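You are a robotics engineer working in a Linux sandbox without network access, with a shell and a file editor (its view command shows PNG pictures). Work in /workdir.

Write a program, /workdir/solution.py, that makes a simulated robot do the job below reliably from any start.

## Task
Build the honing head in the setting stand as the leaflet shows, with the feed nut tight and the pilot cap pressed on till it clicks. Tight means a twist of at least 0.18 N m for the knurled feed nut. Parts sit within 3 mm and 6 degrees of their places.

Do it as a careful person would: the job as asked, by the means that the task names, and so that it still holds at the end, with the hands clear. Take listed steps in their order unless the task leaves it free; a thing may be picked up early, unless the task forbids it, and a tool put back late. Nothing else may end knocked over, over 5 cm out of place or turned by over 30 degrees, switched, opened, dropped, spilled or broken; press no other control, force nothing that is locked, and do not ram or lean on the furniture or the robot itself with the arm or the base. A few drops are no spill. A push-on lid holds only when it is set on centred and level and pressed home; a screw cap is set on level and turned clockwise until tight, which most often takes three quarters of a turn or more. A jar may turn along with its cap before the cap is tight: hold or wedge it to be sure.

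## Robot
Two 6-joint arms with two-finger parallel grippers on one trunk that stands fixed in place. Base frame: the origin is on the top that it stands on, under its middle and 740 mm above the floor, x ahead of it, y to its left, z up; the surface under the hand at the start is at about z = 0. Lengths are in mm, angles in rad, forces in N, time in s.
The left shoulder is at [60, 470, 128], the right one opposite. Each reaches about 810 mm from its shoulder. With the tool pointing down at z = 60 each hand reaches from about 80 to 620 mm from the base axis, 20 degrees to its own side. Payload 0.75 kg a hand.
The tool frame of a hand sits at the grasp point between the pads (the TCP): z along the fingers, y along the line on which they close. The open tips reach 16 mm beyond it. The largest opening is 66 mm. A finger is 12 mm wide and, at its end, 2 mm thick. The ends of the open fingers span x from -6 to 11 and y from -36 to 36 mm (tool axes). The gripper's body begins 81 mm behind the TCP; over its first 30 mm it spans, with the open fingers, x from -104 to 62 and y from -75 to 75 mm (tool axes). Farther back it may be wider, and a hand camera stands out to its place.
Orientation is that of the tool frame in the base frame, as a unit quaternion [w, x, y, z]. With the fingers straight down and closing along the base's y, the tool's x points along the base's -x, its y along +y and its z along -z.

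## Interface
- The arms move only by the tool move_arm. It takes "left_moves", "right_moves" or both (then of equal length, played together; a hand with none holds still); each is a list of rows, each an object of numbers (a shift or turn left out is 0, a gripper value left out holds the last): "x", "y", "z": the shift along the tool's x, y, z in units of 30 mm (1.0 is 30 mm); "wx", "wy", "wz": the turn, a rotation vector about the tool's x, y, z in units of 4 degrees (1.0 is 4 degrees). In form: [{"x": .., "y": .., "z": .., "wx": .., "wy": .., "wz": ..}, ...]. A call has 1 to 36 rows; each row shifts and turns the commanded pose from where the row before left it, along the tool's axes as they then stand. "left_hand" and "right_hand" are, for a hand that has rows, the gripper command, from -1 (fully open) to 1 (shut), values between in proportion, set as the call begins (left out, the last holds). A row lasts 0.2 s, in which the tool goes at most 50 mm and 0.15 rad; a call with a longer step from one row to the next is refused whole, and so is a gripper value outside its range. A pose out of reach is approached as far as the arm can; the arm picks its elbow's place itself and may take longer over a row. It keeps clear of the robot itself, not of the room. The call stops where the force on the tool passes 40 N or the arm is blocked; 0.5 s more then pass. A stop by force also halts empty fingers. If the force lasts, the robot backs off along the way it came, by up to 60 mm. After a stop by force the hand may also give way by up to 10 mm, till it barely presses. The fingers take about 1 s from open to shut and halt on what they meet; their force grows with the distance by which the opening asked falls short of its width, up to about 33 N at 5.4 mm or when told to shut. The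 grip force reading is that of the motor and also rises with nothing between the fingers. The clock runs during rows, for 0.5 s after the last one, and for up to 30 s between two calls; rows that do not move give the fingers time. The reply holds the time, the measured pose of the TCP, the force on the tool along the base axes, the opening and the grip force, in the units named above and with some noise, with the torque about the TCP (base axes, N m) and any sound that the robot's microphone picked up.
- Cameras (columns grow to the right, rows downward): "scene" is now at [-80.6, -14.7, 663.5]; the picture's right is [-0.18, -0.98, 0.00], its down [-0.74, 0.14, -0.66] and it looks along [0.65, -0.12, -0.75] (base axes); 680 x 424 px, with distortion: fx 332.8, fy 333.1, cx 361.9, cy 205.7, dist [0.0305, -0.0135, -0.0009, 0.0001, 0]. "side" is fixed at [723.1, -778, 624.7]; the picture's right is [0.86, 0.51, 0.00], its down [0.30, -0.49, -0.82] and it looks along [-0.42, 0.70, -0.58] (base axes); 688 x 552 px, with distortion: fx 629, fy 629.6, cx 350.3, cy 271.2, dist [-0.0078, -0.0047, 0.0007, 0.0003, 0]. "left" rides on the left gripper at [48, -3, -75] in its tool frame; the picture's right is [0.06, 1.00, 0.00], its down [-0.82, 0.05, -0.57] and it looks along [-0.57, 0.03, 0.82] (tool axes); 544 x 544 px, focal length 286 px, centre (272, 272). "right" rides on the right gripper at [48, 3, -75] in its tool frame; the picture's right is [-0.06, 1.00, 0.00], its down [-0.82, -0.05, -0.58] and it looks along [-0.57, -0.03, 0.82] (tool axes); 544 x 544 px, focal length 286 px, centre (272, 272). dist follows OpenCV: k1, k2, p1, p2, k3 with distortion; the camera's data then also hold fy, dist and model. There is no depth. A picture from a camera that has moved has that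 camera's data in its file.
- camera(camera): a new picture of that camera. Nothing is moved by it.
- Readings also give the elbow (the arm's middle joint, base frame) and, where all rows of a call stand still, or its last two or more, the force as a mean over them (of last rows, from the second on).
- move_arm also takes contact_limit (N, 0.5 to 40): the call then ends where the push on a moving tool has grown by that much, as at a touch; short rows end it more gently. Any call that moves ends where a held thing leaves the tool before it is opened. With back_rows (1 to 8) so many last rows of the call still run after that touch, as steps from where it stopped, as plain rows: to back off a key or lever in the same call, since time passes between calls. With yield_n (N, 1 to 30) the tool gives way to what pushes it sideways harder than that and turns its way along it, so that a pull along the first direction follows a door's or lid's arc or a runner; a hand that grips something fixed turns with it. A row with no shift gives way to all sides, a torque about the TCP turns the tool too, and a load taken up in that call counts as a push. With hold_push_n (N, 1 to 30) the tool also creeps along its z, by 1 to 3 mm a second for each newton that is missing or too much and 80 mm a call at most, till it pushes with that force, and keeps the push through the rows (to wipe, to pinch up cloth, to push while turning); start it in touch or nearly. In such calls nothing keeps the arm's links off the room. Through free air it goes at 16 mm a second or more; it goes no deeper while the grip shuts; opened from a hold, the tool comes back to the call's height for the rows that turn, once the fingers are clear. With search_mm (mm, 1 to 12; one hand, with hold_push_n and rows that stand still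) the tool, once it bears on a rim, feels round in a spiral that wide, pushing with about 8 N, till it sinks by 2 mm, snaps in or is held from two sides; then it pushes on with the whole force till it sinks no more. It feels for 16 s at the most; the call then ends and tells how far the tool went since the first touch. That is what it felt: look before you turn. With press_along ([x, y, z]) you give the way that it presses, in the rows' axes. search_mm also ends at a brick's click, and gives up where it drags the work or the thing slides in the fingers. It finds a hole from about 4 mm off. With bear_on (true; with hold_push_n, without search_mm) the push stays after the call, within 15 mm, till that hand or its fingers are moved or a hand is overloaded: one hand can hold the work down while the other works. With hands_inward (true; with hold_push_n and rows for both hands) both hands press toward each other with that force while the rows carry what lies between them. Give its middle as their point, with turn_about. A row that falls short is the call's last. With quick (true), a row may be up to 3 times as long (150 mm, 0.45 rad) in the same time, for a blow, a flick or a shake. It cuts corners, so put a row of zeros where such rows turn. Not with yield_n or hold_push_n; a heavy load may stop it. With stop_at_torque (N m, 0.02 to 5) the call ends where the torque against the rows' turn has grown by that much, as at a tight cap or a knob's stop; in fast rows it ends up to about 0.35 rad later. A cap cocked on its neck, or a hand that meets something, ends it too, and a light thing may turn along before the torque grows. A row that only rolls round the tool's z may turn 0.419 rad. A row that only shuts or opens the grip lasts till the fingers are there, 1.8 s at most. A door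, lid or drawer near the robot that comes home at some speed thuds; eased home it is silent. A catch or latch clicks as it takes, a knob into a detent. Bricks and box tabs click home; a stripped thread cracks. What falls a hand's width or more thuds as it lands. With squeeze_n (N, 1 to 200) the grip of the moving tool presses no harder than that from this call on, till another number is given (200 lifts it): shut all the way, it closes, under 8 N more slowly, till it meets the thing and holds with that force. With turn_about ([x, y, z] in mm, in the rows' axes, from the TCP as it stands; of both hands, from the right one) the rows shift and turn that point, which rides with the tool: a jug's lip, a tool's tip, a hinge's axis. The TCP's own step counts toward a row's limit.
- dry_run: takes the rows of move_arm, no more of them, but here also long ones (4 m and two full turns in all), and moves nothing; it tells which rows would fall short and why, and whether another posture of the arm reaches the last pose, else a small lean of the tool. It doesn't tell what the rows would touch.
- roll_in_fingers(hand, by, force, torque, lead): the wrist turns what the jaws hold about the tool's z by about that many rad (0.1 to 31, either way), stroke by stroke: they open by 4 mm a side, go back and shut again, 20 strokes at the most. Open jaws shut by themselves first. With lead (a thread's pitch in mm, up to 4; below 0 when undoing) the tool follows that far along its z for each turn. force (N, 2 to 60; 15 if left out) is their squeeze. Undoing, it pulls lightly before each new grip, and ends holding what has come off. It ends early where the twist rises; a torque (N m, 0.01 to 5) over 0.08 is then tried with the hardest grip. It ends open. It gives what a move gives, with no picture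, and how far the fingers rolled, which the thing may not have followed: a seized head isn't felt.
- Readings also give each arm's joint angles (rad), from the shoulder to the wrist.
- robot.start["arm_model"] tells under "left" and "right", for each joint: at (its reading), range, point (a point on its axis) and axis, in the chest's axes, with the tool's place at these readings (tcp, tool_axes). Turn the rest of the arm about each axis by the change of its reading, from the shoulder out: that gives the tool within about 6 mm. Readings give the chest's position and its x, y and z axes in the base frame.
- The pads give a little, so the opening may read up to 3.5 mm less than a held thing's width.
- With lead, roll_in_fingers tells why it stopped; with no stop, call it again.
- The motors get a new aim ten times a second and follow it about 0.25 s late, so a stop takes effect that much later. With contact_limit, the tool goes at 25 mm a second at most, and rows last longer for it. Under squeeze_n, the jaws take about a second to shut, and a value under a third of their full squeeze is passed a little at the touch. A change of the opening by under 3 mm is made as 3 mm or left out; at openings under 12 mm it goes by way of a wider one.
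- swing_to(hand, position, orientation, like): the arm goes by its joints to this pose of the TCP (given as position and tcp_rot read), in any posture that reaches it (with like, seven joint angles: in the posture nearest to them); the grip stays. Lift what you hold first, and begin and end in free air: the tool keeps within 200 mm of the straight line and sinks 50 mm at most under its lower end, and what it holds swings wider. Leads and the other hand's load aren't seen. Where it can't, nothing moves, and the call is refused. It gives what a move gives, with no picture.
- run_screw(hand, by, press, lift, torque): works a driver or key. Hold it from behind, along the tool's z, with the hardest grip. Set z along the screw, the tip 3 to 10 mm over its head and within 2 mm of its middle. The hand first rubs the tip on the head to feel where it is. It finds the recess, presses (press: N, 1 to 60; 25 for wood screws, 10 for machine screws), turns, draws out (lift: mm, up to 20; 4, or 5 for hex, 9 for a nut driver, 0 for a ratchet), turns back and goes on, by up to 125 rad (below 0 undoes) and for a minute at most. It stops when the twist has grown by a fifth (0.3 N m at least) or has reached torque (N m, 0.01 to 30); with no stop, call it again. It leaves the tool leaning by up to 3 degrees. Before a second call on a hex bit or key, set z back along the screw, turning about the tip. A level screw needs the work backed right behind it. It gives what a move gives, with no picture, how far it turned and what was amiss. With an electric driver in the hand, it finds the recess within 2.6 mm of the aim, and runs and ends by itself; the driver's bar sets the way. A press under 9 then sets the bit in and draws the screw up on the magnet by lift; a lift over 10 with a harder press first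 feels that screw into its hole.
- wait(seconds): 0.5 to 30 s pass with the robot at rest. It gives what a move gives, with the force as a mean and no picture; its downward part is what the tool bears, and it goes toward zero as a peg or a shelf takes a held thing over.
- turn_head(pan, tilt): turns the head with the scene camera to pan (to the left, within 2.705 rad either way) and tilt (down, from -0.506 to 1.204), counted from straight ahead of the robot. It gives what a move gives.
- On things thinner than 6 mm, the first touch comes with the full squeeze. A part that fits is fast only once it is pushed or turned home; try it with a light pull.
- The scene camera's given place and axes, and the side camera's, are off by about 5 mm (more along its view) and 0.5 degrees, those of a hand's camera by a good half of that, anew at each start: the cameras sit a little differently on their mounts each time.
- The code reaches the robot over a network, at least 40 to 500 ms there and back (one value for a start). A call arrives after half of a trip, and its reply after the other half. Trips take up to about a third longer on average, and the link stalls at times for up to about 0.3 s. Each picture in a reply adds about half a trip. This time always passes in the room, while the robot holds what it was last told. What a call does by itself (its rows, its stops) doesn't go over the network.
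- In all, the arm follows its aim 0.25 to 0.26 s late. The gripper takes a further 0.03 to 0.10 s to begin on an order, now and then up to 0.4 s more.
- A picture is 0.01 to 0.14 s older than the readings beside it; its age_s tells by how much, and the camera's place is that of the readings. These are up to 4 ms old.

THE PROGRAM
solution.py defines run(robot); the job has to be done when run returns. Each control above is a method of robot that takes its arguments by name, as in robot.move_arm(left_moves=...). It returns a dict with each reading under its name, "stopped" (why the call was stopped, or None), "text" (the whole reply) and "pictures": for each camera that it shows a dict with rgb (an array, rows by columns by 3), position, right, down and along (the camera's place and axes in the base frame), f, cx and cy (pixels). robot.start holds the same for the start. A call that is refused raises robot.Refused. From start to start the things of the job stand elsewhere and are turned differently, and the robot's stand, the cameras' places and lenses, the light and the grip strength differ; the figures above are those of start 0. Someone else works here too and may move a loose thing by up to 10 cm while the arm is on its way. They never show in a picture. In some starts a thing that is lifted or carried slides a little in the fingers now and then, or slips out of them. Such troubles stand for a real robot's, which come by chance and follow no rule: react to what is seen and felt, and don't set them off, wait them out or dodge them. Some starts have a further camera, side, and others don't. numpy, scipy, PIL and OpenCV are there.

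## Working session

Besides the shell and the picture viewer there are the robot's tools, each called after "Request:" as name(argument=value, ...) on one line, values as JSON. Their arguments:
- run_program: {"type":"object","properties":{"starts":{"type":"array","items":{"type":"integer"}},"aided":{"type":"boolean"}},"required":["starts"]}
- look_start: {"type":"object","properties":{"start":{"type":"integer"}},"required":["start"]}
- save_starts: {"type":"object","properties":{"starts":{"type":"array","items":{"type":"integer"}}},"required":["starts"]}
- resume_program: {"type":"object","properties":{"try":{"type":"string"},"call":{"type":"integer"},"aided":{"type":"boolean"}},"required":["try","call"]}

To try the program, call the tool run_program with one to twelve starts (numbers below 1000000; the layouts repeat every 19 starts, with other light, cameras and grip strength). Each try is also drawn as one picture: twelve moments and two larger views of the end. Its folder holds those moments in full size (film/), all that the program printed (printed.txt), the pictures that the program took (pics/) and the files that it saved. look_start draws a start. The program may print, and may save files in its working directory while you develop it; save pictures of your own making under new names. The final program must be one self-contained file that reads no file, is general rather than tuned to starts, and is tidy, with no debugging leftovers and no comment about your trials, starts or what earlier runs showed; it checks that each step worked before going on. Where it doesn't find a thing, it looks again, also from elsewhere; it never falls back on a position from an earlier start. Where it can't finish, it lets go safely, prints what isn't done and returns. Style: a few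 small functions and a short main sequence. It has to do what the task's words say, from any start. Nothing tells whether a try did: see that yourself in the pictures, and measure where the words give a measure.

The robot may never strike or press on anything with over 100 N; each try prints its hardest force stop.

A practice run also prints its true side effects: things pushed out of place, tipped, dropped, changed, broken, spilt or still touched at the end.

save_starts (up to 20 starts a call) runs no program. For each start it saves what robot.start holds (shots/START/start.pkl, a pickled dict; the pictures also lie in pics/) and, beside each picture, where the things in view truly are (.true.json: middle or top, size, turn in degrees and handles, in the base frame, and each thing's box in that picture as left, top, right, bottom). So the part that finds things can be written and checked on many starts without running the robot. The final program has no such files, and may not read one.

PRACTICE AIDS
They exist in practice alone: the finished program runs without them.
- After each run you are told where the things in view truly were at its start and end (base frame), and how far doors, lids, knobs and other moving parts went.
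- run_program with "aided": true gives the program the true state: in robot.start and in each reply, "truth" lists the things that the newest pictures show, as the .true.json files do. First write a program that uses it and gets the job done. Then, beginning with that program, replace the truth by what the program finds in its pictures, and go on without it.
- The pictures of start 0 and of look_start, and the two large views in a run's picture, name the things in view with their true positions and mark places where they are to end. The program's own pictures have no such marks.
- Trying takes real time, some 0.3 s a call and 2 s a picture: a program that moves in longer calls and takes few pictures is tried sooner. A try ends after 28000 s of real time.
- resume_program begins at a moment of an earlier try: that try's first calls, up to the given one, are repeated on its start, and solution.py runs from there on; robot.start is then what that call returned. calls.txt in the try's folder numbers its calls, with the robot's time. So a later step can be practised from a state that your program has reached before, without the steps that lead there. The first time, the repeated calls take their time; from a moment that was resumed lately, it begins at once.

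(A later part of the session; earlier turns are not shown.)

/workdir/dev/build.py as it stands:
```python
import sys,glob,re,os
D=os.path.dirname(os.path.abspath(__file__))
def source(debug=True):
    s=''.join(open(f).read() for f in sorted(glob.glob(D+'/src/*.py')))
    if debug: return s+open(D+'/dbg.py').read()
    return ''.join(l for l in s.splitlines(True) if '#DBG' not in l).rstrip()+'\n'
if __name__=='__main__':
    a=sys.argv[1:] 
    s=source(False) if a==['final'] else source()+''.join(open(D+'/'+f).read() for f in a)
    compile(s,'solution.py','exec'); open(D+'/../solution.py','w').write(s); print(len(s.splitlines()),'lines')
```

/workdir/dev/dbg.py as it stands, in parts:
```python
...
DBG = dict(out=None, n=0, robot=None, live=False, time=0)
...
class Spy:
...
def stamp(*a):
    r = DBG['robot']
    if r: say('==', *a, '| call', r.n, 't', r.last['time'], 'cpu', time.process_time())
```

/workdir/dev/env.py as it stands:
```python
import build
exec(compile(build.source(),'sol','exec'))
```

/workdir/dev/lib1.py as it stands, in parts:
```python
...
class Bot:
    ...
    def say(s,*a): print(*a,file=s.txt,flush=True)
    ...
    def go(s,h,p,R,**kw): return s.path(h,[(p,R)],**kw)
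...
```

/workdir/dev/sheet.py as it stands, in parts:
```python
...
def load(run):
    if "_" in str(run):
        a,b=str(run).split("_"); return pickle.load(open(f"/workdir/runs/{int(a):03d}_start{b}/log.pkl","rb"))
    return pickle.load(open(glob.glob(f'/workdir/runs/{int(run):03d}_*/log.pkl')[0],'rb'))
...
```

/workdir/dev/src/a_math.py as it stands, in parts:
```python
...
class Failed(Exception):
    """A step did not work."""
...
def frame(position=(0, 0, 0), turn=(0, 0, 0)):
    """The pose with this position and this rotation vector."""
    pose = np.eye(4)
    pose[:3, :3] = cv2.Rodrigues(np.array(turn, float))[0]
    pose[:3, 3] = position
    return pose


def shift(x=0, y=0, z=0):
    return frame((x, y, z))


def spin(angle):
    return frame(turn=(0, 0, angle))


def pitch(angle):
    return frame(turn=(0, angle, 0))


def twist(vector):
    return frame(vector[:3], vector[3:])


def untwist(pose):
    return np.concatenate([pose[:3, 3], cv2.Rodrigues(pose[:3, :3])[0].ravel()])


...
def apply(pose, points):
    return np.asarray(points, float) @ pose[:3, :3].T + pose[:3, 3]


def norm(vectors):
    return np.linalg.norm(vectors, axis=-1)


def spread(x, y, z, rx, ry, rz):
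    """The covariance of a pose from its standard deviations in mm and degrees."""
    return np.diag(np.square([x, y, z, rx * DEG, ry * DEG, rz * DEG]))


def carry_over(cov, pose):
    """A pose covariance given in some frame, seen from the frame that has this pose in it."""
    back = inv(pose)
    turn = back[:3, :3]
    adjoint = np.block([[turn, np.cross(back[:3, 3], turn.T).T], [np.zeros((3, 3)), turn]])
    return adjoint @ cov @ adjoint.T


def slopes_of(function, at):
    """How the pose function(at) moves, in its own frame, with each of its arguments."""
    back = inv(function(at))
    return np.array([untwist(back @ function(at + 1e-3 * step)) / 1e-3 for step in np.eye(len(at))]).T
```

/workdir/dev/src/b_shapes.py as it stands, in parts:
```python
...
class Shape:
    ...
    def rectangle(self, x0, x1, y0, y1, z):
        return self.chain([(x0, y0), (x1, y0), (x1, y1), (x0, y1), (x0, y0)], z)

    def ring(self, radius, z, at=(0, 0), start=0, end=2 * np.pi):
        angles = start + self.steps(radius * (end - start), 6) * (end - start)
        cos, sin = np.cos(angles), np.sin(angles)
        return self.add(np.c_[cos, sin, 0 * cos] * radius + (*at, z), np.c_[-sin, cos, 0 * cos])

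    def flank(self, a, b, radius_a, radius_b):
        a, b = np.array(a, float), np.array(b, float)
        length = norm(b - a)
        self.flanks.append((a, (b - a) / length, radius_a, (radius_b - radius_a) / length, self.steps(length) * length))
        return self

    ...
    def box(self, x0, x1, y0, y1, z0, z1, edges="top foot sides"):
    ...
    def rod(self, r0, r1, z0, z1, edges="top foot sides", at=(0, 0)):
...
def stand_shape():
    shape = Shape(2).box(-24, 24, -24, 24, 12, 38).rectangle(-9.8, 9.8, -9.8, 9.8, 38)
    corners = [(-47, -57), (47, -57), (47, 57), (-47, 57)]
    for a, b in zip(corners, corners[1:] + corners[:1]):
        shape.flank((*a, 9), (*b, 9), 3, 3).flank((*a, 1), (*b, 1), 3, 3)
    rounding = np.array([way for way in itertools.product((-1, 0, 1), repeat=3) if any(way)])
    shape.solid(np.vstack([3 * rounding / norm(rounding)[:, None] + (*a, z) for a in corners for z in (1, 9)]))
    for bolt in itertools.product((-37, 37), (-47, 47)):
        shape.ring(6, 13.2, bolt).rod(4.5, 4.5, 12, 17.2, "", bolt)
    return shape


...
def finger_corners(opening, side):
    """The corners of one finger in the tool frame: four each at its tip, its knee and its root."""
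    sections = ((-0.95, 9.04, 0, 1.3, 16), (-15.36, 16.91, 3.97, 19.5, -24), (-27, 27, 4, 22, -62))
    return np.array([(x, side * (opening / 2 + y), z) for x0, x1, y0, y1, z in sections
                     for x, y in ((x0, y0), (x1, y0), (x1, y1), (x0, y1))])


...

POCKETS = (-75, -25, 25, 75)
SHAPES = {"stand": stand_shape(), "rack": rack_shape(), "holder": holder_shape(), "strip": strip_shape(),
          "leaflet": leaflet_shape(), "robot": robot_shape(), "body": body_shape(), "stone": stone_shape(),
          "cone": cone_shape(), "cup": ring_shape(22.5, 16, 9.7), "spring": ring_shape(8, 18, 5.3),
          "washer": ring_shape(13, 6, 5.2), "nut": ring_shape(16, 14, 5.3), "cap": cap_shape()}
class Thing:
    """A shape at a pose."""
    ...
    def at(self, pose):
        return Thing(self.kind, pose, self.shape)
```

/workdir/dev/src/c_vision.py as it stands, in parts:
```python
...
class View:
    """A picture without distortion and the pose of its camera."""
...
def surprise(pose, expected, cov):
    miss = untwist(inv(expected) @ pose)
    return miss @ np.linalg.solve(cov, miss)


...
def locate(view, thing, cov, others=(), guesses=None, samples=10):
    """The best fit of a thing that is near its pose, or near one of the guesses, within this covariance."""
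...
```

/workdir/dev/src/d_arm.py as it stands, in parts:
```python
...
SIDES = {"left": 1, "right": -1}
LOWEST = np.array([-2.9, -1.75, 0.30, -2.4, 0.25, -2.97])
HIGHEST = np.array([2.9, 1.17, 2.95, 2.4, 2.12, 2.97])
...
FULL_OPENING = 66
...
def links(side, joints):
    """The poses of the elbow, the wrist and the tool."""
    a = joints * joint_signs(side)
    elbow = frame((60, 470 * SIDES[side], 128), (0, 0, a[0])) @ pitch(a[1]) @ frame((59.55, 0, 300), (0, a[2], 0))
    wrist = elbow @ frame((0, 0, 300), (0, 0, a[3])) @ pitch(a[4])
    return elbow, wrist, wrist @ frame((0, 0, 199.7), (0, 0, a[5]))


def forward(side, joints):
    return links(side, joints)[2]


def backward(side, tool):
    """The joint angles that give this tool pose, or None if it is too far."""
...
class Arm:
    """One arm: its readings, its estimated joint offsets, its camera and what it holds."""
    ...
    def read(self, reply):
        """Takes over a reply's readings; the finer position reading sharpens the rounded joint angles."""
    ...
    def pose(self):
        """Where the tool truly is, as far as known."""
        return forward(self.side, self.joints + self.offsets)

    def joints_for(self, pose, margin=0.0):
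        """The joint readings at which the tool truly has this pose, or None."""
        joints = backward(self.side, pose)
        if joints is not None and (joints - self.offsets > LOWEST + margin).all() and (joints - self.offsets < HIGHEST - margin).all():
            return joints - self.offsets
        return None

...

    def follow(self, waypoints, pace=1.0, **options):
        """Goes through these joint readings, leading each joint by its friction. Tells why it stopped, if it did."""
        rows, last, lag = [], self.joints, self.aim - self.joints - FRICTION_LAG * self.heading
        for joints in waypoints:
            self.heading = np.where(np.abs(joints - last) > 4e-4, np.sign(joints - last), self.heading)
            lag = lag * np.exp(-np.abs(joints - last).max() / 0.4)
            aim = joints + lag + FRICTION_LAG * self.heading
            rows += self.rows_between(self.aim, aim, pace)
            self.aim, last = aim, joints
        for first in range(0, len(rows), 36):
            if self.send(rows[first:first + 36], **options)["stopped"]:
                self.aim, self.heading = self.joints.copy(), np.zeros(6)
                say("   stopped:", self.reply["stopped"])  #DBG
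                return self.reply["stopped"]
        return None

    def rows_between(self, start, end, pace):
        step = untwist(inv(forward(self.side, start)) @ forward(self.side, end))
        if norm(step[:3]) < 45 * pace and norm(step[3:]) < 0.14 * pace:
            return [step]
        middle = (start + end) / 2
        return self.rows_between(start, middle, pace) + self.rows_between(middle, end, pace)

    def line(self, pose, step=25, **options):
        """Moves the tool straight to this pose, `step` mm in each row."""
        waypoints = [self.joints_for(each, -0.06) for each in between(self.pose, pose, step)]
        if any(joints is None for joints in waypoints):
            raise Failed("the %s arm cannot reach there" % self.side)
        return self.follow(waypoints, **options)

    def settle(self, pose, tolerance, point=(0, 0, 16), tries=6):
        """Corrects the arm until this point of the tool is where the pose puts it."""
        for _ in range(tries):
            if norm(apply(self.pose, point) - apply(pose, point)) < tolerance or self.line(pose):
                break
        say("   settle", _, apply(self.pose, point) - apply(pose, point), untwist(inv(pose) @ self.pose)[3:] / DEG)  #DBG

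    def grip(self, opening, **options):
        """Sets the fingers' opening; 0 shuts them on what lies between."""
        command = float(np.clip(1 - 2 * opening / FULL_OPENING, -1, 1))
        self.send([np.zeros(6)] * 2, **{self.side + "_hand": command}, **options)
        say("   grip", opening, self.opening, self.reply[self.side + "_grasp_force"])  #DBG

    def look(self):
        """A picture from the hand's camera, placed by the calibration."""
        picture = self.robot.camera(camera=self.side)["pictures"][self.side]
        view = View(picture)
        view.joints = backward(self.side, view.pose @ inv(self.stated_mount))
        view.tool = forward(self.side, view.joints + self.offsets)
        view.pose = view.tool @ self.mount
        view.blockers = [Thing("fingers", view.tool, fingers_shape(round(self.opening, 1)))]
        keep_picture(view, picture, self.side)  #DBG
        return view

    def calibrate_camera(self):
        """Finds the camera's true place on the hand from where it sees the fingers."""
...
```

```bash
cd /workdir/dev; cat > src/e_calib.py <<'EOF'

# ---------------------------------------------------------------- calibration

class Calibration:
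    """A Kalman filter over both arms' joint offsets and camera mounts and the fixtures' places."""

    ARM_DOUBT = np.r_[np.array([0.6, 0.8, 0.8, 2.5, 2.5, 2.5]) * DEG, 0.5, 0.5, 0.8, np.array([0.25, 0.25, 0.25]) * DEG]
    FIXTURE_DOUBT = np.array([12, 12, 0.5, 0.1 * DEG, 0.1 * DEG, 2 * DEG])
    PICTURE_DOUBT = spread(0.5, 0.5, 0.5, 0.15, 0.15, 0.15)

    def __init__(self, arms, fixtures):
        self.arms, self.fixtures = arms, fixtures
        self.mounts = [arm.mount for arm in arms]
        self.places = [fixture.pose for fixture in fixtures]
        self.cov = np.diag(np.square(np.r_[np.tile(self.ARM_DOUBT, len(arms)), np.tile(self.FIXTURE_DOUBT, len(fixtures))]))
        self.state = np.zeros(len(self.cov))

    def arm_part(self, arm):
        return 12 * self.arms.index(arm) + np.arange(12)

    def fixture_part(self, fixture):
        return 12 * len(self.arms) + 6 * self.fixtures.index(fixture) + np.arange(6)

    def camera(self, arm, joints, values):
        return forward(arm.side, joints + values[:6]) @ self.mounts[self.arms.index(arm)] @ twist(values[6:12])

    def place(self, view, arm):
        """Gives the view its camera's best known pose and the doubt in it."""
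        part = self.arm_part(arm)
        slopes = slopes_of(lambda values: self.camera(arm, view.joints, values), self.state[part])
        view.doubt = slopes @ self.cov[np.ix_(part, part)] @ slopes.T + self.PICTURE_DOUBT
        view.pose = self.camera(arm, view.joints, self.state[part])
        view.tool = view.blockers[0].pose = view.pose @ inv(arm.mount)

    def sight(self, arm, view, fixture, others, least_score=0.42):
        """Fits the fixture in the view and learns from it. Tells whether it was seen."""
        part = np.r_[self.arm_part(arm), self.fixture_part(fixture)]

        def seen(values):
            return inv(self.camera(arm, view.joints, values)) @ self.places[self.fixtures.index(fixture)] @ twist(values[12:])

        slopes = slopes_of(seen, self.state[part])
        noise = carry_over(self.PICTURE_DOUBT, seen(self.state[part]))
        expected = slopes @ self.cov[np.ix_(part, part)] @ slopes.T + noise
        fit = locate(view, fixture, 3 * expected, others, samples=24)
        if fit.score < least_score or fit.count < 80:
            return False
        noise = noise + np.linalg.inv(fit.info + np.linalg.inv(100 * expected))
        odd = surprise(fit.pose, fixture.pose, expected + noise)
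        say("   sight", fixture.kind, float(odd))  #DBG
        if odd > 60:
            return False
        measured, state = inv(view.pose) @ fit.pose, self.state
        for _ in range(3):
            slopes = np.zeros((6, len(state)))
            slopes[:, part] = slopes_of(seen, state[part])
            gain = self.cov @ slopes.T @ np.linalg.inv(slopes @ self.cov @ slopes.T + noise * max(1, odd / 12))
            state = self.state + gain @ (untwist(inv(seen(state[part])) @ measured) + slopes @ (state - self.state))
        self.state, self.cov = state, self.cov - gain @ slopes @ self.cov
        self.cov = (self.cov + self.cov.T) / 2
        for each, mount in zip(self.arms, self.mounts):
            each.offsets, each.mount = state[self.arm_part(each)[:6]], mount @ twist(state[self.arm_part(each)[6:]])
        for each, place in zip(self.fixtures, self.places):
            each.pose = place @ twist(state[self.fixture_part(each)])
        self.place(view, arm)
        return True

EOF
cat > t1.py <<'EOF'
from env import *
import sys
DBG['echo']=int(sys.argv[3]); use=sys.argv[2]
L=pickle.load(open(f'/workdir/runs/007_start{sys.argv[1]}/log.pkl','rb'))
class R:
    start=L[0]['start']
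    @staticmethod
    def camera(camera): return {'pictures':{camera:R.pic}}
arms=[Arm(R,h) for h in SIDES]
for a in arms: R.pic=R.start['pictures'][a.side]; a.calibrate_camera()
F={'stand':Thing('stand',shift(*L[0]['rack']*[1,0,0]+[30,-100,0])),'rack':Thing('rack',shift(*L[0]['rack']))}
stones=[Thing('stone',F['rack'].pose@shift(0,y,6)@spin(np.pi)) for y in POCKETS]
cal=Calibration(arms,list(F.values())); t0=time.time(); res={}
import env
for i,e in enumerate(L[1:]):
    a=arms[e['cam']=='right']; a.read(e['state']); R.pic=e['pic']; v=a.look()
    if use=='read': v.joints=a.joints
    cal.place(v,a); p0=F[e['name']].pose; c0=v.pose
    got=[]; env.record=lambda *x:got.append(x[-1])
    ok=cal.sight(a,v,F[e['name']],stones); f=got[-1]
    d=p0@inv(f.pose)@c0; dd=np.r_[(f.pose[:3,3]-p0[:3,3]),untwist(f.pose@inv(p0))[3:]/DEG]
    if ok: res.setdefault((a.side,e['name']),[]).append(dd)
    if DBG['echo'] or not ok or i<4 or 42<=i<47: print(i,a.side,e['name'],ok,'%.2f'%f.score,f.count,dd)
for k,r in res.items(): print(k,len(r),np.sqrt((np.array(r[4:])**2).mean(0)))
print(time.time()-t0)
for a in arms: print(a.offsets/DEG, cal.state[cal.arm_part(a)[6:]]/[1,1,1,DEG,DEG,DEG], np.sqrt(cal.cov.diagonal())[cal.arm_part(a)[:6]]/DEG)
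for f in F.values(): print(untwist(f.pose)/[1,1,1,DEG,DEG,DEG])
EOF
export OMP_NUM_THREADS=1; for s in 0 12; do (python3 t1.py $s cam 0 > /tmp/a$s; python3 t1.py $s read 0 | tail -8 >> /tmp/a$s) & done; wait; cat /tmp/a0 /tmp/a12
```

```text
0 right stand True 0.65 393 [  4.03 -10.8    4.27  -2.47  -0.21  -1.48]
1 right stand True 0.65 395 [ 1.03  0.52  0.19  0.17 -0.09  0.06]
2 right stand True 0.61 385 [ 1.26 -0.2  -0.56  0.14  0.56  0.14]
3 right stand True 0.61 380 [-0.6  -0.04  0.28 -0.11 -0.08 -0.03]
42 right stand True 0.65 376 [ 0.17 -0.1  -0.08 -0.04 -0.04  0.01]
43 right stand True 0.66 376 [ 0.2   0.1  -0.05  0.01 -0.04  0.02]
44 right stand True 0.63 426 [ 0.24  0.13 -0.17  0.03 -0.04  0.02]
45 left rack True 0.50 340 [-2.56 -1.09 -2.09 -0.78 -0.83 -2.25]
46 left rack True 0.49 269 [2.21 2.72 1.3  0.67 0.05 0.2 ]
55 left rack False 0.41 334 [ 0.28  0.2  -0.26  0.06 -0.09  0.07]
('right', 'stand') 45 [0.27 0.27 0.24 0.04 0.1  0.04]
('left', 'rack') 19 [0.21 0.31 0.22 0.05 0.09 0.07]
('left', 'stand') 25 [0.29 0.36 0.36 0.05 0.06 0.04]
12.774978399276733
[-0.66 -0.01  0.19 -0.05 -0.09  2.23] [ 0.26  0.1  -1.01 -0.04  0.03 -0.07] [0.05 0.1  0.13 0.05 0.08 0.28]
[-0.2   0.05  0.09  1.65 -1.88 -2.01] [-0.06  0.65  0.61 -0.01 -0.1  -0.08] [0.08 0.09 0.11 0.05 0.08 0.27]
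[375.35 -96.42   0.82   0.04   0.09   0.39]
[342.37 143.48  -0.79   0.01  -0.03   0.46]
('right', 'stand') 45 [0.27 0.27 0.22 0.05 0.09 0.04]
('left', 'rack') 19 [0.19 0.24 0.26 0.04 0.09 0.08]
('left', 'stand') 25 [0.38 0.35 0.39 0.04 0.06 0.05]
12.666399002075195
[-0.6  -0.07  0.24 -0.05 -0.05  2.25] [ 0.09  0.27 -0.79 -0.05 -0.07 -0.1 ] [0.05 0.1  0.13 0.05 0.08 0.28]
[-0.23  0.    0.11  1.65 -1.91 -1.96] [ 0.02  0.25  0.33  0.06 -0.05 -0.06] [0.08 0.09 0.11 0.05 0.08 0.27]
[374.94 -96.47   0.71   0.04   0.1    0.36]
[342.13 143.36  -0.82  -0.02  -0.03   0.42]
0 right stand True 0.63 393 [-7.8  -5.75  4.5   0.37  2.85 -2.65]
1 right stand True 0.63 395 [-0.41  0.17 -1.27  0.18  0.38  0.04]
2 right stand True 0.63 372 [ 0.73  0.68 -1.75 -0.08  0.47  0.02]
3 right stand True 0.63 389 [-0.57 -0.39 -0.07  0.    0.07 -0.05]
42 right stand True 0.55 415 [-0.07 -0.05  0.1  -0.03  0.02  0.01]
43 right stand True 0.51 465 [-0.2   0.08  0.15 -0.01  0.03  0.03]
44 right stand True 0.51 453 [-0.08 -0.11  0.09 -0.02  0.04  0.01]
45 left rack True 0.59 266 [-2.79 -6.24  3.32 -2.27  0.4  -0.31]
46 left rack True 0.52 273 [-3.56  1.24 -1.41  0.21  1.23  0.13]
('right', 'stand') 45 [0.19 0.24 0.26 0.05 0.07 0.05]
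('left', 'rack') 20 [0.4  0.52 0.64 0.11 0.05 0.11]
('left', 'stand') 25 [0.47 0.25 0.33 0.05 0.17 0.06]
12.451209545135498
[ 0.43  0.5  -0.18 -2.31  0.42  0.36] [ 0.13  0.6  -0.14  0.04 -0.25 -0.21] [0.06 0.09 0.11 0.06 0.07 0.27]
[ 1.5   0.63 -0.32 -2.83 -1.28 -1.2 ] [ 0.4   0.49  0.3  -0.13  0.06 -0.09] [0.08 0.09 0.12 0.05 0.09 0.28]
[271.64 -98.36   0.86   0.06   0.16   0.47]
[240.17 141.78  -1.06  -0.02  -0.03   0.37]
('right', 'stand') 45 [0.24 0.26 0.27 0.06 0.08 0.06]
('left', 'rack') 20 [0.53 0.71 0.55 0.07 0.08 0.07]
('left', 'stand') 25 [0.25 0.35 0.32 0.06 0.09 0.08]
12.466472864151001
[ 0.52  0.41 -0.08 -2.4   0.38  0.27] [-0.01  0.48  0.34  0.08 -0.12 -0.09] [0.06 0.08 0.09 0.06 0.07 0.27]
[ 1.68  0.63 -0.34 -2.87 -1.24 -1.21] [ 0.19  0.29  0.46 -0.03  0.02 -0.05] [0.08 0.09 0.12 0.05 0.09 0.28]
[270.3  -98.05   0.74   0.07   0.19   0.61]
[238.37 141.48  -1.05  -0.02  -0.01   0.45]
```

```bash
cd /workdir/dev
python3 - <<'EOF'
import re
p='/workdir/dev/src/b_shapes.py'; s=open(p).read()
s=s.replace('box(-24, 24, -24, 24, 12, 38).rectangle(-9.8, 9.8, -9.8, 9.8, 38)','box(-24, 24, -24, 24, 14, 40).rectangle(-9.8, 9.8, -9.8, 9.8, 40)')
s=s.replace('shape.flank((*a, 9), (*b, 9), 3, 3).flank((*a, 1), (*b, 1), 3, 3)','shape.flank((*a, 11), (*b, 11), 3, 3).flank((*a, 3), (*b, 3), 3, 3)')
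s=s.replace('for z in (1, 9)]','for z in (3, 11)]').replace('shape.ring(6, 13.2, bolt).rod(4.5, 4.5, 12, 17.2, "", bolt)','shape.ring(6, 15.2, bolt).rod(4.5, 4.5, 14, 19.2, "", bolt)')
s=s.replace('''POCKETS = (-75''','''def grid(xs, ys, zs):
    return np.array(list(itertools.product(xs, ys, zs)), float)


@functools.lru_cache(maxsize=32)
def hand_balls(opening):
    """Middles and radii of balls that cover the hand, in the tool frame."""
    fingers = []
    for side in (1, -1):
        tip, knee, root = finger_corners(opening, side).reshape(3, 4, 3)
        for a, b, count in ((tip, knee, 11), (knee, root, 6)):
            for share in np.linspace(0, 1, count):
                section = a + share * (b - a)
                fingers += [section + part * (np.roll(section, 1, 0) - section) for part in (0, 1 / 3, 2 / 3)]
    groups = ((np.vstack(fingers), 0),
              (grid((-22, 0, 22), np.linspace(-66, 66, 11), (-90, -104)), 13),
              (grid((38, 52), (-8, 8), (-80, -95)), 16),
              (grid(np.linspace(-90, -45, 4), (-14, 14), np.linspace(-97, -160, 5)), 20),
              (grid((0,), (0,), (-130, -155, -180, -205)), 48))
    return np.vstack([points for points, _ in groups]), np.concatenate([[radius] * len(points) for points, radius in groups])


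POCKETS = (-75''')
open(p,'w').write(s)
p='/workdir/dev/src/d_arm.py'; s=open(p).read()
s=s.replace('''        view.joints = backward(self.side, view.pose @ inv(self.stated_mount))
        view.tool = forward(self.side, view.joints + self.offsets)
''','''        say("   drift", (view.pose @ inv(self.stated_mount) - forward(self.side, self.joints))[:3, 3])  #DBG
        view.joints, view.tool = self.joints, self.pose
''')
open(p,'w').write(s)
EOF
cat > src/f_cell.py <<'EOF'

# ---------------------------------------------------------------- the work place

PARKED = {"left": np.array([0.15, -0.45, 1.7, 0, 1.75, 0.15]), "right": np.array([0.15, -0.45, 1.7, 0, 1.75, 0.15])}
UPWARD = np.array([0, -1, 0, 0, 1, 0])


def pointing(azimuth, tilt):
    """The tool's turn for fingers that point down and lean by `tilt` towards the azimuth."""
    return spin(azimuth) @ pitch(np.pi - tilt)


class Cell:
    """The arms, the things round them, and moves that keep clear of those things."""

    def __init__(self, robot):
        self.robot = robot
        self.arms = [Arm(robot, side) for side in SIDES]
        self.things = {"robot": Thing("robot", np.eye(4))}
        self.calibration = None

    def others(self, *things):
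        """Everything that stands somewhere, but these."""
        held = [arm.held[0] for arm in self.arms if arm.held]
        return [thing for thing in self.things.values() if thing not in things and thing not in held]

    def gap(self, arm, joints, opening, ignore=(), load=None, within=30):
        """How far the arm at these joints, with its load (a thing and its pose in the tool), keeps from everything."""
        elbow, wrist, tool = links(arm.side, joints + arm.offsets)
        points, radii = hand_balls(round(opening))
        points = np.vstack([apply(tool, points), np.linspace(elbow[:3, 3], wrist[:3, 3], 8)])
        radii = np.r_[radii, [42] * 8]
        if load:
            ignore, carried = (*ignore, load[0]), apply(tool @ load[1], load[0].shape.corners)
            points, radii = np.vstack([points, carried]), np.r_[radii, np.zeros(len(carried))]
        least = min(within, (points[:, 2] - radii).min())
        for thing in self.others(*ignore):
            least = thing.shape.gap(apply(inv(thing.pose), points), radii, least)
        return least

    def route_is_clear(self, arm, waypoints, margin):
        """Whether the way keeps the margin; close to its ends it may be as tight as they are."""
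        def gap(joints):
            return self.gap(arm, joints, arm.opening, load=arm.held)

        tips = np.array([forward(arm.side, joints)[:3, 3] for joints in waypoints])
        needed = np.minimum(gap(waypoints[0]) + 0.2 * norm(tips - tips[0]), gap(waypoints[-1]) + 0.2 * norm(tips - tips[-1]))
        return all(gap(waypoints[index]) >= min(margin, needed[index] - 1) for index in RANDOM.permutation(len(tips)))

    def travel(self, arm, goal, margin=22):
        """Takes the arm to these joint readings on a way that is clear."""
        for other in self.arms:
            if other is not arm and norm(other.joints - PARKED[other.side]) > 0.1 and goal is not PARKED[arm.side]:
                self.travel(other, PARKED[other.side])
        start = arm.joints
        detours = [[]] + [[start + a * UPWARD, goal + b * UPWARD]
                          for a, b in sorted(itertools.product((0, 0.15, 0.3, 0.5), repeat=2), key=sum)[1:]]
        detours += [[via + 0.3 * UPWARD + RANDOM.normal(0, 0.3, 6) for via in (start, goal)] for _ in range(60)]
        for vias in detours:
            corners = [start, *(np.clip(via, LOWEST, HIGHEST) for via in vias), goal]
            waypoints = np.vstack([start] + [arm.joint_steps(a, b) for a, b in zip(corners, corners[1:])])
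            if self.route_is_clear(arm, waypoints, margin):
                say("   travel", arm.side, len(waypoints), len(vias), goal)  #DBG
                if arm.follow([*waypoints[1:], goal]):
                    raise Failed("the %s arm was stopped on its way" % arm.side)
                return
        raise Failed("no clear way for the %s arm" % arm.side)

    def look(self, arm):
        view = arm.look()
        self.calibration.place(view, arm)
        if arm.held:
            view.blockers.append(arm.held[0].at(view.tool @ arm.held[1]))
        return view

    def sight(self, arm, view, name):
        return self.calibration.sight(arm, view, self.things[name], self.others(self.things[name]))

    def viewpoints(self, arm, target, distances, margin=25):
        """Joint readings from which the hand's camera looks at the target."""
        options = itertools.product(np.arange(0, 360, 30) * DEG, np.array([-20, 0, 25, 45]) * DEG, distances)
        found = (arm.joints_for(shift(*target) @ pointing(azimuth, tilt) @ shift(10, 0, -distance), 0.1)
                 for azimuth, tilt, distance in options)
        return [joints for joints in found if joints is not None and abs(joints[3]) < 1.2 and abs(joints[5]) < 2
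                and self.gap(arm, joints, FULL_OPENING, within=margin) >= margin]

    def calibrate(self, arm, names):
        """Looks at these fixtures one after the other, each time in a posture unlike the earlier ones."""
        used = []
        for name in names:
            options = self.viewpoints(arm, self.things[name].pose[:3, 3] + (0, 0, 25), (130, 180))
            for _ in range(min(4, len(options))):
                joints = max(options, key=lambda each: min([norm((each - old) * (2, 2, 2, 1.5, 1.5, 0.7)) for old in used] + [1.6])
                             - 0.25 * np.abs(each - arm.joints).max() - 0.1 * abs(each[5]))
                used.append(joints)
                self.travel(arm, joints, 28)
                if self.sight(arm, self.look(arm), name):
                    break
            else:
                raise Failed("the %s hand cannot make out the %s" % (arm.side, name))

EOF
python3 - <<'EOF'
p='/workdir/dev/src/d_arm.py'; s=open(p).read()
s=s.replace('''    def line(self, pose''','''    def joint_steps(self, start, end):
        """Even steps from one posture to another, each short enough for one row."""
        poses = [forward(self.side, joints) for joints in np.linspace(start, end, 7)]
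        moves = np.array([untwist(inv(a) @ b) for a, b in zip(poses, poses[1:])])
        count = int(np.ceil(6 * max(norm(moves[:, :3]).max() / 38, norm(moves[:, 3:]).max() / 0.125)))
        return np.linspace(start, end, count + 1)[1:]

    def line(self, pose''')
s=s.replace("def follow(self, waypoints, pace=1.0, **options)","def follow(self, waypoints, **options)").replace("self.rows_between(self.aim, aim, pace)","self.rows_between(self.aim, aim)")
s=s.replace("def rows_between(self, start, end, pace)","def rows_between(self, start, end)").replace("< 45 * pace and norm(step[3:]) < 0.14 * pace","< 49 and norm(step[3:]) < 0.148").replace("self.rows_between(start, middle, pace) + self.rows_between(middle, end, pace)","self.rows_between(start, middle) + self.rows_between(middle, end)")
open(p,'w').write(s)
EOF
cat > src/g_plan.py <<'EOF'

# ---------------------------------------------------------------- choosing grasps

TIP = np.array([3.0, 0, 16])
EVERY_15 = np.arange(0, 360, 15) * DEG
QUARTERS = np.arange(4) * np.pi / 2
BACK_OFF = 45


class Grasp:
    """The tool's pose in a part's frame, the part's width between the fingers, and how much is lost by choosing it."""

    def __init__(self, point, azimuth, tilt, depth, width, cost):
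        self.tool = shift(*point) @ pointing(azimuth, tilt * DEG) @ shift(*(depth * np.eye(3)[2] - TIP))
        self.width, self.cost = width, cost


def round_grasps(height, depth, width, tilts=(0, 12, 25, 40, 55, -15, -30, -45), azimuths=EVERY_15):
    """Grasps across the axis at this height, with the finger tips `depth` beyond it."""
    return [Grasp((0, 0, height), azimuth, tilt, depth, width, abs(tilt) / 25 + (tilt < 0)) for azimuth in azimuths for tilt in tilts]


def stone_grasps():
    grasps = []
    for tilt in (45, 38, 52, 30, 20, 0, -30, -45):
        cost = abs(tilt - 45) / 30
        grasps += [Grasp((-4.3, 0, 56), azimuth, tilt, 6, 11.8, cost) for azimuth in QUARTERS[::2]]
        grasps += [Grasp((-2.83, 0, 58.5), azimuth, tilt, 3, 5.9, cost + 1) for azimuth in QUARTERS[1::2]]
    return grasps


GRASPS = {"body": round_grasps(77, 6, 42, azimuths=QUARTERS),
          "stone": stone_grasps(),
          "cone": round_grasps(45, 6, 16.8),
          "cup": round_grasps(10, 5, 45),
          "spring": round_grasps(12, 5, 16),
          "washer": round_grasps(4.5, 3.5, 26),
          "nut": round_grasps(9, 5, 32),
          "cap": round_grasps(9, 5, 18)}


def strain(joints):
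    """A cost for postures that are close to a joint's limit or far from the wrist's middle."""
    room = np.minimum(joints - LOWEST, HIGHEST - joints)
    return 4 * np.maximum(0.25 - room, 0).sum() + 0.2 * abs(joints[3]) + 0.15 * abs(joints[5])


def rate(cell, arm, stages, ignore, ceiling=np.inf):
    """The cost of taking these (tool pose, opening) stages; infinite if one is out of reach or touches something."""
    postures = [arm.joints_for(tool, 0.02) for tool, _ in stages]
    if any(joints is None for joints in postures) or np.abs(np.diff(postures, axis=0)).max() > 1.2:
        return np.inf
    cost, gap = max(map(strain, postures)), 12
    for joints, (_, opening) in zip(postures, stages):
        if cost + 6 / gap - 0.5 >= ceiling:
            return np.inf
        gap = cell.gap(arm, joints, opening, ignore, within=gap)
        if gap < 0.5:
            return np.inf
    return cost + 6 / gap - 0.5


def wide_for(grasp):
    return min(grasp.width + 14, FULL_OPENING)


def pick_stages(tool, grasp):
    return [(tool @ shift(z=-back), wide_for(grasp)) for back in (0, 15, 30, BACK_OFF)] + [(shift(z=50) @ tool, grasp.width)]


def place_stages(tool, width, heights):
    """The hand at the heights over a part's place that it passes, and on its way back after letting go."""
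    return [(shift(z=height) @ tool, width) for height in heights] + \
        [(shift(z=heights[-1]) @ tool @ shift(z=-back), width + 4) for back in (0, 15, BACK_OFF)]


def best_place(cell, arm, part, grasp_tool, width, job):
    """The cheapest of the job's goals for a part that is held like this, with its cost."""
    best = (np.inf, None)
    for goal in job.goals:
        cost = rate(cell, arm, place_stages(goal @ grasp_tool, width, job.heights), [part], best[0])
        if cost < best[0]:
            best = (cost, goal)
    return best


def best_grasp(cell, parts, job):
    """The arm, the part and the grasp that serve best both to pick the part up and to set it in its place."""
    best, place_costs = (np.inf,), {}
    for grasp, arm, part in itertools.product(sorted(GRASPS[parts[0].kind], key=lambda each: each.cost), cell.arms, parts):
        tool = part.pose @ grasp.tool
        cost = grasp.cost + 6 * abs(tool[2, 1]) + 3 * max(tool[2, 2] + 0.55, 0)
        if cost >= best[0]:
            continue
        cost += rate(cell, arm, pick_stages(tool, grasp), [part], best[0] - cost)
        if cost < best[0]:
            key = (arm, grasp if part.kind == "stone" else tuple(grasp.tool[2].round(3)))
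            if key not in place_costs:
                place_costs[key] = best_place(cell, arm, part, grasp.tool, grasp.width, job)[0]
            if cost + place_costs[key] < best[0]:
                best = (cost + place_costs[key], arm, part, grasp)
    if len(best) == 1:
        raise Failed("no grasp fits the " + parts[0].kind)
    say("   grasp", best[1].side, best[2].kind, best[2].pose[:3, 3], float(best[0]), (best[2].pose @ best[3].tool)[:3, 2], best[3].width)  #DBG
    return best[1:]


class Job:
    """The poses that a part may end at, and the heights over them from hovering down to letting go."""

    def __init__(self, goals, heights):
        self.goals, self.heights = goals, heights

EOF
cat > truthcell.py <<'EOF'

NAMES = {'body': 'body', 'cone': 'cone', 'cup': 'cup', 'spring': 'spring', 'washer': 'washer', 'nut': 'nut', 'cap': 'cap', 'leaflet': 'leaflet'}
def true_pose(t, kind):
    H = SHAPES[kind].corners[:, 2].max()
    return shift(*t['centre']) @ spin((t['yaw'] + (90 if kind == 'leaflet' else 0)) * DEG) @ shift(z=-H / 2)
def fill_from_truth(cell, truth, scene):
    T = cell.things; st = sorted([t for t in truth if 'stone' in t['name']], key=lambda t: t['centre'][1])
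    rack = np.mean([t['centre'] for t in st], 0) * [1, 1, 0]
    T['rack'] = Thing('rack', shift(*rack))
    for i, t in enumerate(st): T['stone %d' % i] = Thing('stone', true_pose(t, 'stone'))
    for k in NAMES:
        for t in truth:
            if k in t['name']: T[k] = Thing(k, true_pose(t, k))
    v = View(scene); im = cv2.GaussianBlur(v.image, (0, 0), 1); im = im / np.median(im[150:330, 200:480], (0, 1))
    n, lab, stats, cen = cv2.connectedComponentsWithStats(((im[..., 1] > 1.25 * im[..., 0]) & (im[..., 1] > 0.15)).astype(np.uint8))
    u = cen[1 + stats[1:, 4].argmax()]; ray = v.pose[:3, :3] @ np.r_[(u - v.centre) / v.focal, 1]; p = v.pose[:3, 3] + ray * (14 - v.pose[2, 3]) / ray[2]
    T['stand'] = Thing('stand', shift(rack[0] + 32, round(p[1] / 50) * 50, 0))
    T['holder'] = Thing('holder', shift(rack[0] + 110, 100, 0))
    T['strip'] = Thing('strip', shift(rack[0] + 110, T['washer'].pose[1, 3] + 60 if T['washer'].pose[2, 3] > 17 else round((T['washer'].pose[1, 3] - 10) / 50) * 50 + 10, 0))
EOF
cat > t2.py <<'EOF'
from env import *
exec(open('truthcell.py').read())
import json,sys,glob
DBG['echo']=1
for s in eval(sys.argv[1]):
    class R: start=pickle.load(open(f'/workdir/shots/{s}/start.pkl','rb'))
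    truth={}
    for f in glob.glob(f'/workdir/shots/{s}/pics/*.true.json'):
        for t in json.load(open(f))['things']: truth[t['name'],tuple(t['centre'])]=t
    c=Cell(R); fill_from_truth(c,list(truth.values()),R.start['pictures']['scene']); T=c.things
    print('start',s,'stand',T['stand'].pose[:2,3],'rack',T['rack'].pose[:2,3]); t0=time.time()
    seat=T['stand'].pose@shift(z=14)
    try: best_grasp(c,[T['body']],Job([seat@spin(a) for a in QUARTERS],(45,20,0)))
    except Failed as e: print(e)
    T['body'].pose=seat; left=[T['stone %d'%i] for i in range(4)]; slots=[seat@spin(a)@shift(17.6,0,32.5) for a in QUARTERS]
    while left:
        job=Job(slots,(66,45,25,7))
        try: arm,part,g=best_grasp(c,left,job)
        except Failed as e: print(e); break
        cost,goal=best_place(c,arm,part,g.tool,g.width,job); print('        slot',goal[:2,0].round(),'%.2f'%cost,(goal@g.tool)[:3,2],min(c.gap(arm,arm.joints_for(t),o,[part]) for t,o in place_stages(goal@g.tool,g.width,job.heights)).round(1))
        left.remove(part); part.pose=goal; slots=[x for x in slots if x is not goal]
    for k,z in (('cone',60),('cup',86),('spring',105),('washer',122),('nut',128),('cap',145)):
        try: best_grasp(c,[T[k]],Job([seat@shift(z=z)@spin(a) for a in EVERY_15],(176-z,0)))
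        except Failed as e: print(e)
        T[k].pose=seat@shift(z=z)
    print('time',time.time()-t0)
EOF
OMP_NUM_THREADS=1 python3 t2.py "[0,2,4,15]"
```

```text
start 0 stand [ 372. -100.] rack [340. 140.]
   grasp left body [505. 241.   0.] 2.18 [ 0.39 -0.51 -0.77] 42
   grasp left stone [340.  65.   6.] 5.18 [ 0.5  -0.   -0.87] 11.80
        slot [0. 1.] 4.34 [-0.   -0.5  -0.87] 1.3
   grasp left stone [340. 215.   6.] 6.09 [-0.71  0.   -0.71] 11.80
        slot [-0. -1.] 2.39 [-0.   -0.71 -0.71] 2.5
no grasp fits the stone
   grasp right cone [523. -49.   0.] 1.94 [ 0.31  0.28 -0.91] 16.80
   grasp right cup [ 201. -192.    0.] 1.42 [ 0.  0. -1.] 45
   grasp right spring [ 207. -298.    0.] 2.88 [ 0.  0. -1.] 16
   grasp right washer [ 450. -400.   18.] 0.71 [ 0.  0. -1.] 26
   grasp right nut [ 275. -502.    0.] 1.82 [ 0. -0. -1.] 32
   grasp right cap [533. -90.   0.] 2.64 [ 0.15  0.14 -0.98] 18
time 4.507979154586792
start 2 stand [222. -50.] rack [190. 190.]
   grasp left body [126. 300.   0.] 0.13 [-0. -0. -1.] 42
   grasp left stone [190. 265.   6.] 2.91 [ 0. -0. -1.] 11.80
        slot [0. 1.] 1.26 [-0. -0. -1.] 3.5
   grasp left stone [190. 115.   6.] 4.15 [-0.34  0.   -0.94] 11.80
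        slot [-0. -1.] 2.92 [-0.   -0.34 -0.94] 1.8
   grasp left stone [190. 215.   6.] 4.36 [ 0. -0. -1.] 11.80
        slot [-1.  0.] 2.70 [ 0. -0. -1.] 2.0
   grasp left stone [190. 165.   6.] 5.06 [ 0. -0. -1.] 11.80
        slot [1. 0.] 3.39 [-0.  0. -1.] 2.0
   grasp right cone [ 78. -70.   0.] 1.33 [ 0. -0. -1.] 16.80
   grasp right cup [ 188. -344.    0.] 1.47 [ 0.  0. -1.] 45
   grasp right spring [ 225. -166.    0.] 2.90 [ 0.  0. -1.] 16
   grasp right washer [ 300. -350.   18.] 0.72 [ 0.  0. -1.] 26
   grasp right nut [ 357. -282.    0.] 1.84 [ 0.  0. -1.] 32
   grasp right cap [   4. -237.    0.] 1.54 [-0.  0. -1.] 18
time 5.5847556591033936
start 4 stand [222. -50.] rack [190. 190.]
   grasp left body [ 96. -14.   0.] 0.27 [ 0. -0. -1.] 42
   grasp left stone [190. 265.   6.] 2.91 [ 0. -0. -1.] 11.80
        slot [0. 1.] 1.26 [-0. -0. -1.] 3.5
   grasp left stone [190. 115.   6.] 4.15 [-0.34  0.   -0.94] 11.80
        slot [-0. -1.] 2.92 [-0.   -0.34 -0.94] 1.8
   grasp left stone [190. 215.   6.] 4.36 [ 0. -0. -1.] 11.80
        slot [-1.  0.] 2.70 [ 0. -0. -1.] 2.0
   grasp left stone [190. 165.   6.] 5.06 [ 0. -0. -1.] 11.80
        slot [1. 0.] 3.39 [-0.  0. -1.] 2.0
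   grasp right cone [  49. -351.    0.] 3.26 [-0.13 -0.22 -0.97] 16.80
   grasp right cup [292.  27.   0.] 1.46 [ 0.  0. -1.] 45
   grasp right spring [161. -79.   0.] 8.72 [ 0.26  0.02 -0.97] 16
   grasp right washer [ 300. -350.   18.] 0.72 [ 0.  0. -1.] 26
   grasp right nut [ 233. -373.    0.] 1.82 [ 0.  0. -1.] 32
   grasp right cap [ 154. -150.    0.] 1.57 [-0.  0. -1.] 18
time 5.63995623588562
start 15 stand [222. -50.] rack [190. 190.]
   grasp right body [ 245. -125.    0.] 0.08 [ 0.  0. -1.] 42
   grasp left stone [190. 265.   6.] 2.91 [ 0.  0. -1.] 11.80
        slot [0. 1.] 1.26 [-0. -0. -1.] 3.5
   grasp left stone [190. 115.   6.] 4.15 [-0.34 -0.   -0.94] 11.80
        slot [-0. -1.] 2.92 [-0.   -0.34 -0.94] 1.8
   grasp left stone [190. 215.   6.] 4.36 [ 0.  0. -1.] 11.80
        slot [-1.  0.] 2.70 [ 0. -0. -1.] 2.0
   grasp left stone [190. 165.   6.] 5.06 [ 0.  0. -1.] 11.80
        slot [1. 0.] 3.39 [-0.  0. -1.] 2.0
   grasp right cone [152. -78.   0.] 0.88 [ 0.  0. -1.] 16.80
   grasp right cup [ 525. -250.    0.] 1.48 [ 0.  0. -1.] 45
   grasp right spring [ 178. -363.    0.] 2.92 [ 0.  0. -1.] 16
   grasp right washer [ 296. -328.    6.] 6.21 [ 0.  0. -1.] 26
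   grasp right nut [ 427. -192.    0.] 1.89 [ 0.  0. -1.] 32
   grasp right cap [ 306. -149.    0.] 1.53 [ 0.  0. -1.] 18
time 5.18967604637146
```

```bash
cd /workdir/dev; cat > x1.py <<'EOF'

def in_hand(cell, arm, cov):
    part, T = arm.held
    view = cell.look(arm); view.blockers.pop()
    fit = locate(view, part.at(view.tool @ T), cov, cell.others())
    new = inv(view.tool) @ fit.pose
    d = untwist(new @ inv(T)); say('   inhand', float(fit.score), d[:3], d[3:] / DEG)
    if fit.score > 0.25: arm.held = (part, new)
    return view
def hand_cov(T, k=1): return carry_over(spread(1.5*k, 0.6, 1.5*k, 1.5, 3*k, 1.5), inv(shift(*TIP)) @ T)
def pick(cell, parts, job):
    arm, part, grasp = best_grasp(cell, parts, job)
    arm.grip(wide_for(grasp))
    cell.travel(arm, arm.joints_for(part.pose @ grasp.tool @ shift(z=-BACK_OFF)))
    view = cell.look(arm)
    if part.kind == 'stone': cell.sight(arm, view, 'rack'); part.pose[:2, 3] = min((apply(cell.things['rack'].pose, (0, y, 6)) for y in POCKETS), key=lambda p: norm(p - part.pose[:3, 3]))[:2]
    cov = (spread(1, 1, 0.3, 1, 1, 2) if part.kind == 'stone' else spread(5, 5, 0.3, 0.2, 0.2, 3)) + carry_over(view.doubt, inv(view.pose) @ part.pose)
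    fit = locate(view, part, cov, cell.others(part))
    if part.kind not in ('stone', 'body'): fit.pose[:3, :3] = part.pose[:3, :3]
    part.pose = fit.pose
    tool = part.pose @ grasp.tool
    arm.line(tool @ shift(z=-18)); arm.settle(tool @ shift(z=-18), 1.5)
    arm.line(tool, 9); arm.settle(tool, 0.8)
    cell.look(arm)
    arm.grip(0)
    arm.held = (part, inv(arm.pose) @ part.pose)
    in_hand(cell, arm, hand_cov(arm.held[1]))
    arm.line(shift(z=55) @ arm.pose, 12)
    in_hand(cell, arm, hand_cov(arm.held[1]))
    return arm, part, grasp
def see_body(cell, arm, view, k=1):
    body = cell.things['body']
    cov = spread(0.5*k, 0.5*k, 0.5, 0.5*k, 0.5*k, 1*k) + carry_over(view.doubt, inv(view.pose) @ body.pose)
    fit = locate(view, body, cov, cell.others(body))
    d = untwist(inv(cell.things['stand'].pose) @ fit.pose); say('   body in stand', d[:3], d[3:] / DEG)
    return fit
def truth(cell, name):
    say('   TRUTH', [(t['centre'], t['yaw'], t['tilt']) for t in cell.robot.truth if name in t['name']])
def lower(cell, arm, goal, heights, step=3):
    for z in heights:
        arm.line(shift(z=z) @ goal @ inv(arm.held[1]), step)
        d = untwist(inv(goal) @ arm.pose @ arm.held[1])
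        say('   lower', z, d[:3], d[3:] / DEG, arm.reply[arm.side + '_ft_force'])
        if d[2] > z + 5: return False
    return True
def let_go(cell, arm, width):
    part, T = arm.held; part.pose = arm.pose @ T
    arm.grip(width + 5); arm.held = None
    arm.line(arm.pose @ shift(z=-BACK_OFF), 12)
def run(robot):
    robot = Spy(robot); cell = Cell(robot); T = cell.things
    fill_from_truth(cell, robot.start['truth'], robot.start['pictures']['scene'])
    left, right = cell.arms
    for arm in cell.arms: arm.calibrate_camera()
    cell.calibration = Calibration(cell.arms, [T['stand'], T['rack']])
    cell.calibrate(right, ['stand'] * 3); stamp('right done')
    cell.calibrate(left, ['stand', 'rack', 'rack']); stamp('left done')
    seat = T['stand'].pose @ shift(z=14)
    job = Job([seat @ spin(a) for a in QUARTERS], (45, 20, 0))
    arm, body, grasp = pick(cell, [T['body']], job); stamp('body picked'); truth(cell, 'body')
    goal = best_place(cell, arm, body, inv(arm.held[1]), 42, job)[1]
    cell.travel(arm, arm.joints_for(shift(z=45) @ goal @ inv(arm.held[1])))
    view = in_hand(cell, arm, hand_cov(arm.held[1])); view.blockers.append(body.at(view.tool @ arm.held[1])); cell.sight(arm, view, 'stand')
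    goal = min((T['stand'].pose @ shift(z=14) @ spin(a) for a in QUARTERS), key=lambda g: norm(untwist(inv(g) @ goal)))
    arm.line(shift(z=30) @ goal @ inv(arm.held[1]), 8); arm.settle(shift(z=30) @ goal @ inv(arm.held[1]), 0.5, arm.held[1][:3, 3])
    in_hand(cell, arm, hand_cov(arm.held[1])); truth(cell, 'body')
    lower(cell, arm, goal, (25, 20, 12, 4, -1, -3), 4)
    in_hand(cell, arm, hand_cov(arm.held[1])); truth(cell, 'body')
    let_go(cell, arm, 48); body.pose = goal
    view = cell.look(arm); cell.sight(arm, view, 'stand'); body.pose = see_body(cell, arm, view).pose; truth(cell, 'body'); stamp('body placed')
    stones = [T['stone %d' % i] for i in range(4)]; slots = list(QUARTERS)
    while stones:
        job = Job([body.pose @ spin(a) @ shift(17.6, 0, 32.5) for a in slots], (66, 45, 25, 12))
        arm, stone, grasp = pick(cell, stones, job); stamp('stone picked'); stones.remove(stone)
        goal = best_place(cell, arm, stone, grasp.tool, grasp.width, job)[1]
        a = slots.pop([g is goal for g in job.goals].index(True))
        cell.travel(arm, arm.joints_for(shift(z=68) @ goal @ inv(arm.held[1])))
        for z in (58, 56):
            view = in_hand(cell, arm, hand_cov(arm.held[1], 0.3)); view.blockers.append(stone.at(view.tool @ arm.held[1])); cell.sight(arm, view, 'stand')
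            goal = see_body(cell, arm, view).pose @ spin(a) @ shift(17.6, 0, 32.5)
            arm.settle(shift(z=z) @ goal @ inv(arm.held[1]), 0.3, arm.held[1][:3, 3], 8)
        cell.look(arm); stamp('over slot')
        ok = lower(cell, arm, goal, (53, 50, 47, 44, 35, 25, 12))
        in_hand(cell, arm, hand_cov(arm.held[1])); truth(cell, 'stone')
        if not ok: return
        let_go(cell, arm, grasp.width); stone.pose = goal
        view = cell.look(arm); see_body(cell, arm, view); truth(cell, 'stone'); truth(cell, 'body'); stamp('stone placed')
EOF
sed -i 's/Grasp((-2.83, 0, 58.5), azimuth, tilt, 3, 5.9, cost + 1)/Grasp((-2.83, 0, 57.5), azimuth, tilt, 2, 5.9, cost + 1)/' src/g_plan.py; sed -i 's/(66,45,25,7)/(66,45,25,12)/' t2.py; OMP_NUM_THREADS=1 python3 t2.py "[0,1,3,6]" | grep -E 'start|stone|slot'; python3 build.py truthcell.py x1.py
```

```text
start 0 stand [ 372. -100.] rack [340. 140.]
   grasp left stone [340.  65.   6.] 1.50 [ 0.71 -0.   -0.71] 11.80
        slot [0. 1.] 1.03 [-0.   -0.71 -0.71] 4.8
   grasp left stone [340. 215.   6.] 2.09 [-0.62  0.   -0.79] 11.80
        slot [-0. -1.] 1.34 [-0.   -0.62 -0.79] 3.7
no grasp fits the stone
start 1 stand [ 272. -100.] rack [240. 140.]
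   grasp left stone [240. 115.   6.] 1.51 [ 0.71 -0.   -0.71] 11.80
        slot [0. 1.] 1.01 [-0.   -0.71 -0.71] 4.8
   grasp right stone [240.  65.   6.] 1.66 [ 0.62 -0.   -0.79] 11.80
        slot [-0. -1.] 1.04 [ 0.    0.62 -0.79] 5.0
   grasp left stone [240. 165.   6.] 3.46 [ 0.71 -0.   -0.71] 11.80
        slot [-1.  0.] 2.94 [ 0.71 -0.   -0.71] 2.7
   grasp left stone [240. 215.   6.] 5.70 [-0.79  0.   -0.62] 11.80
        slot [1. 0.] 4.98 [ 0.79  0.   -0.62] 1.2
start 3 stand [ 272. -150.] rack [240.  90.]
   grasp left stone [240. 115.   6.] 1.47 [ 0.71  0.   -0.71] 11.80
        slot [0. 1.] 0.97 [-0.   -0.71 -0.71] 4.8
   grasp right stone [240.  65.   6.] 1.68 [ 0.62  0.   -0.79] 11.80
        slot [-0. -1.] 1.07 [ 0.    0.62 -0.79] 5.0
   grasp right stone [240.  15.   6.] 2.42 [ 0.62  0.   -0.79] 11.80
        slot [-1.  0.] 1.78 [ 0.62 -0.   -0.79] 3.2
no grasp fits the stone
start 6 stand [ 322. -100.] rack [290. 140.]
   grasp left stone [290.  65.   6.] 1.50 [ 0.71  0.   -0.71] 11.80
        slot [0. 1.] 1.03 [-0.   -0.71 -0.71] 4.8
   grasp left stone [290. 215.   6.] 1.88 [-0.71 -0.   -0.71] 11.80
        slot [-0. -1.] 1.39 [-0.   -0.71 -0.71] 3.7
   grasp left stone [290. 115.   6.] 3.44 [ 0.79  0.   -0.62] 11.80
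        slot [-1.  0.] 2.66 [ 0.79 -0.   -0.62] 2.8
no grasp fits the stone
1083 lines
```

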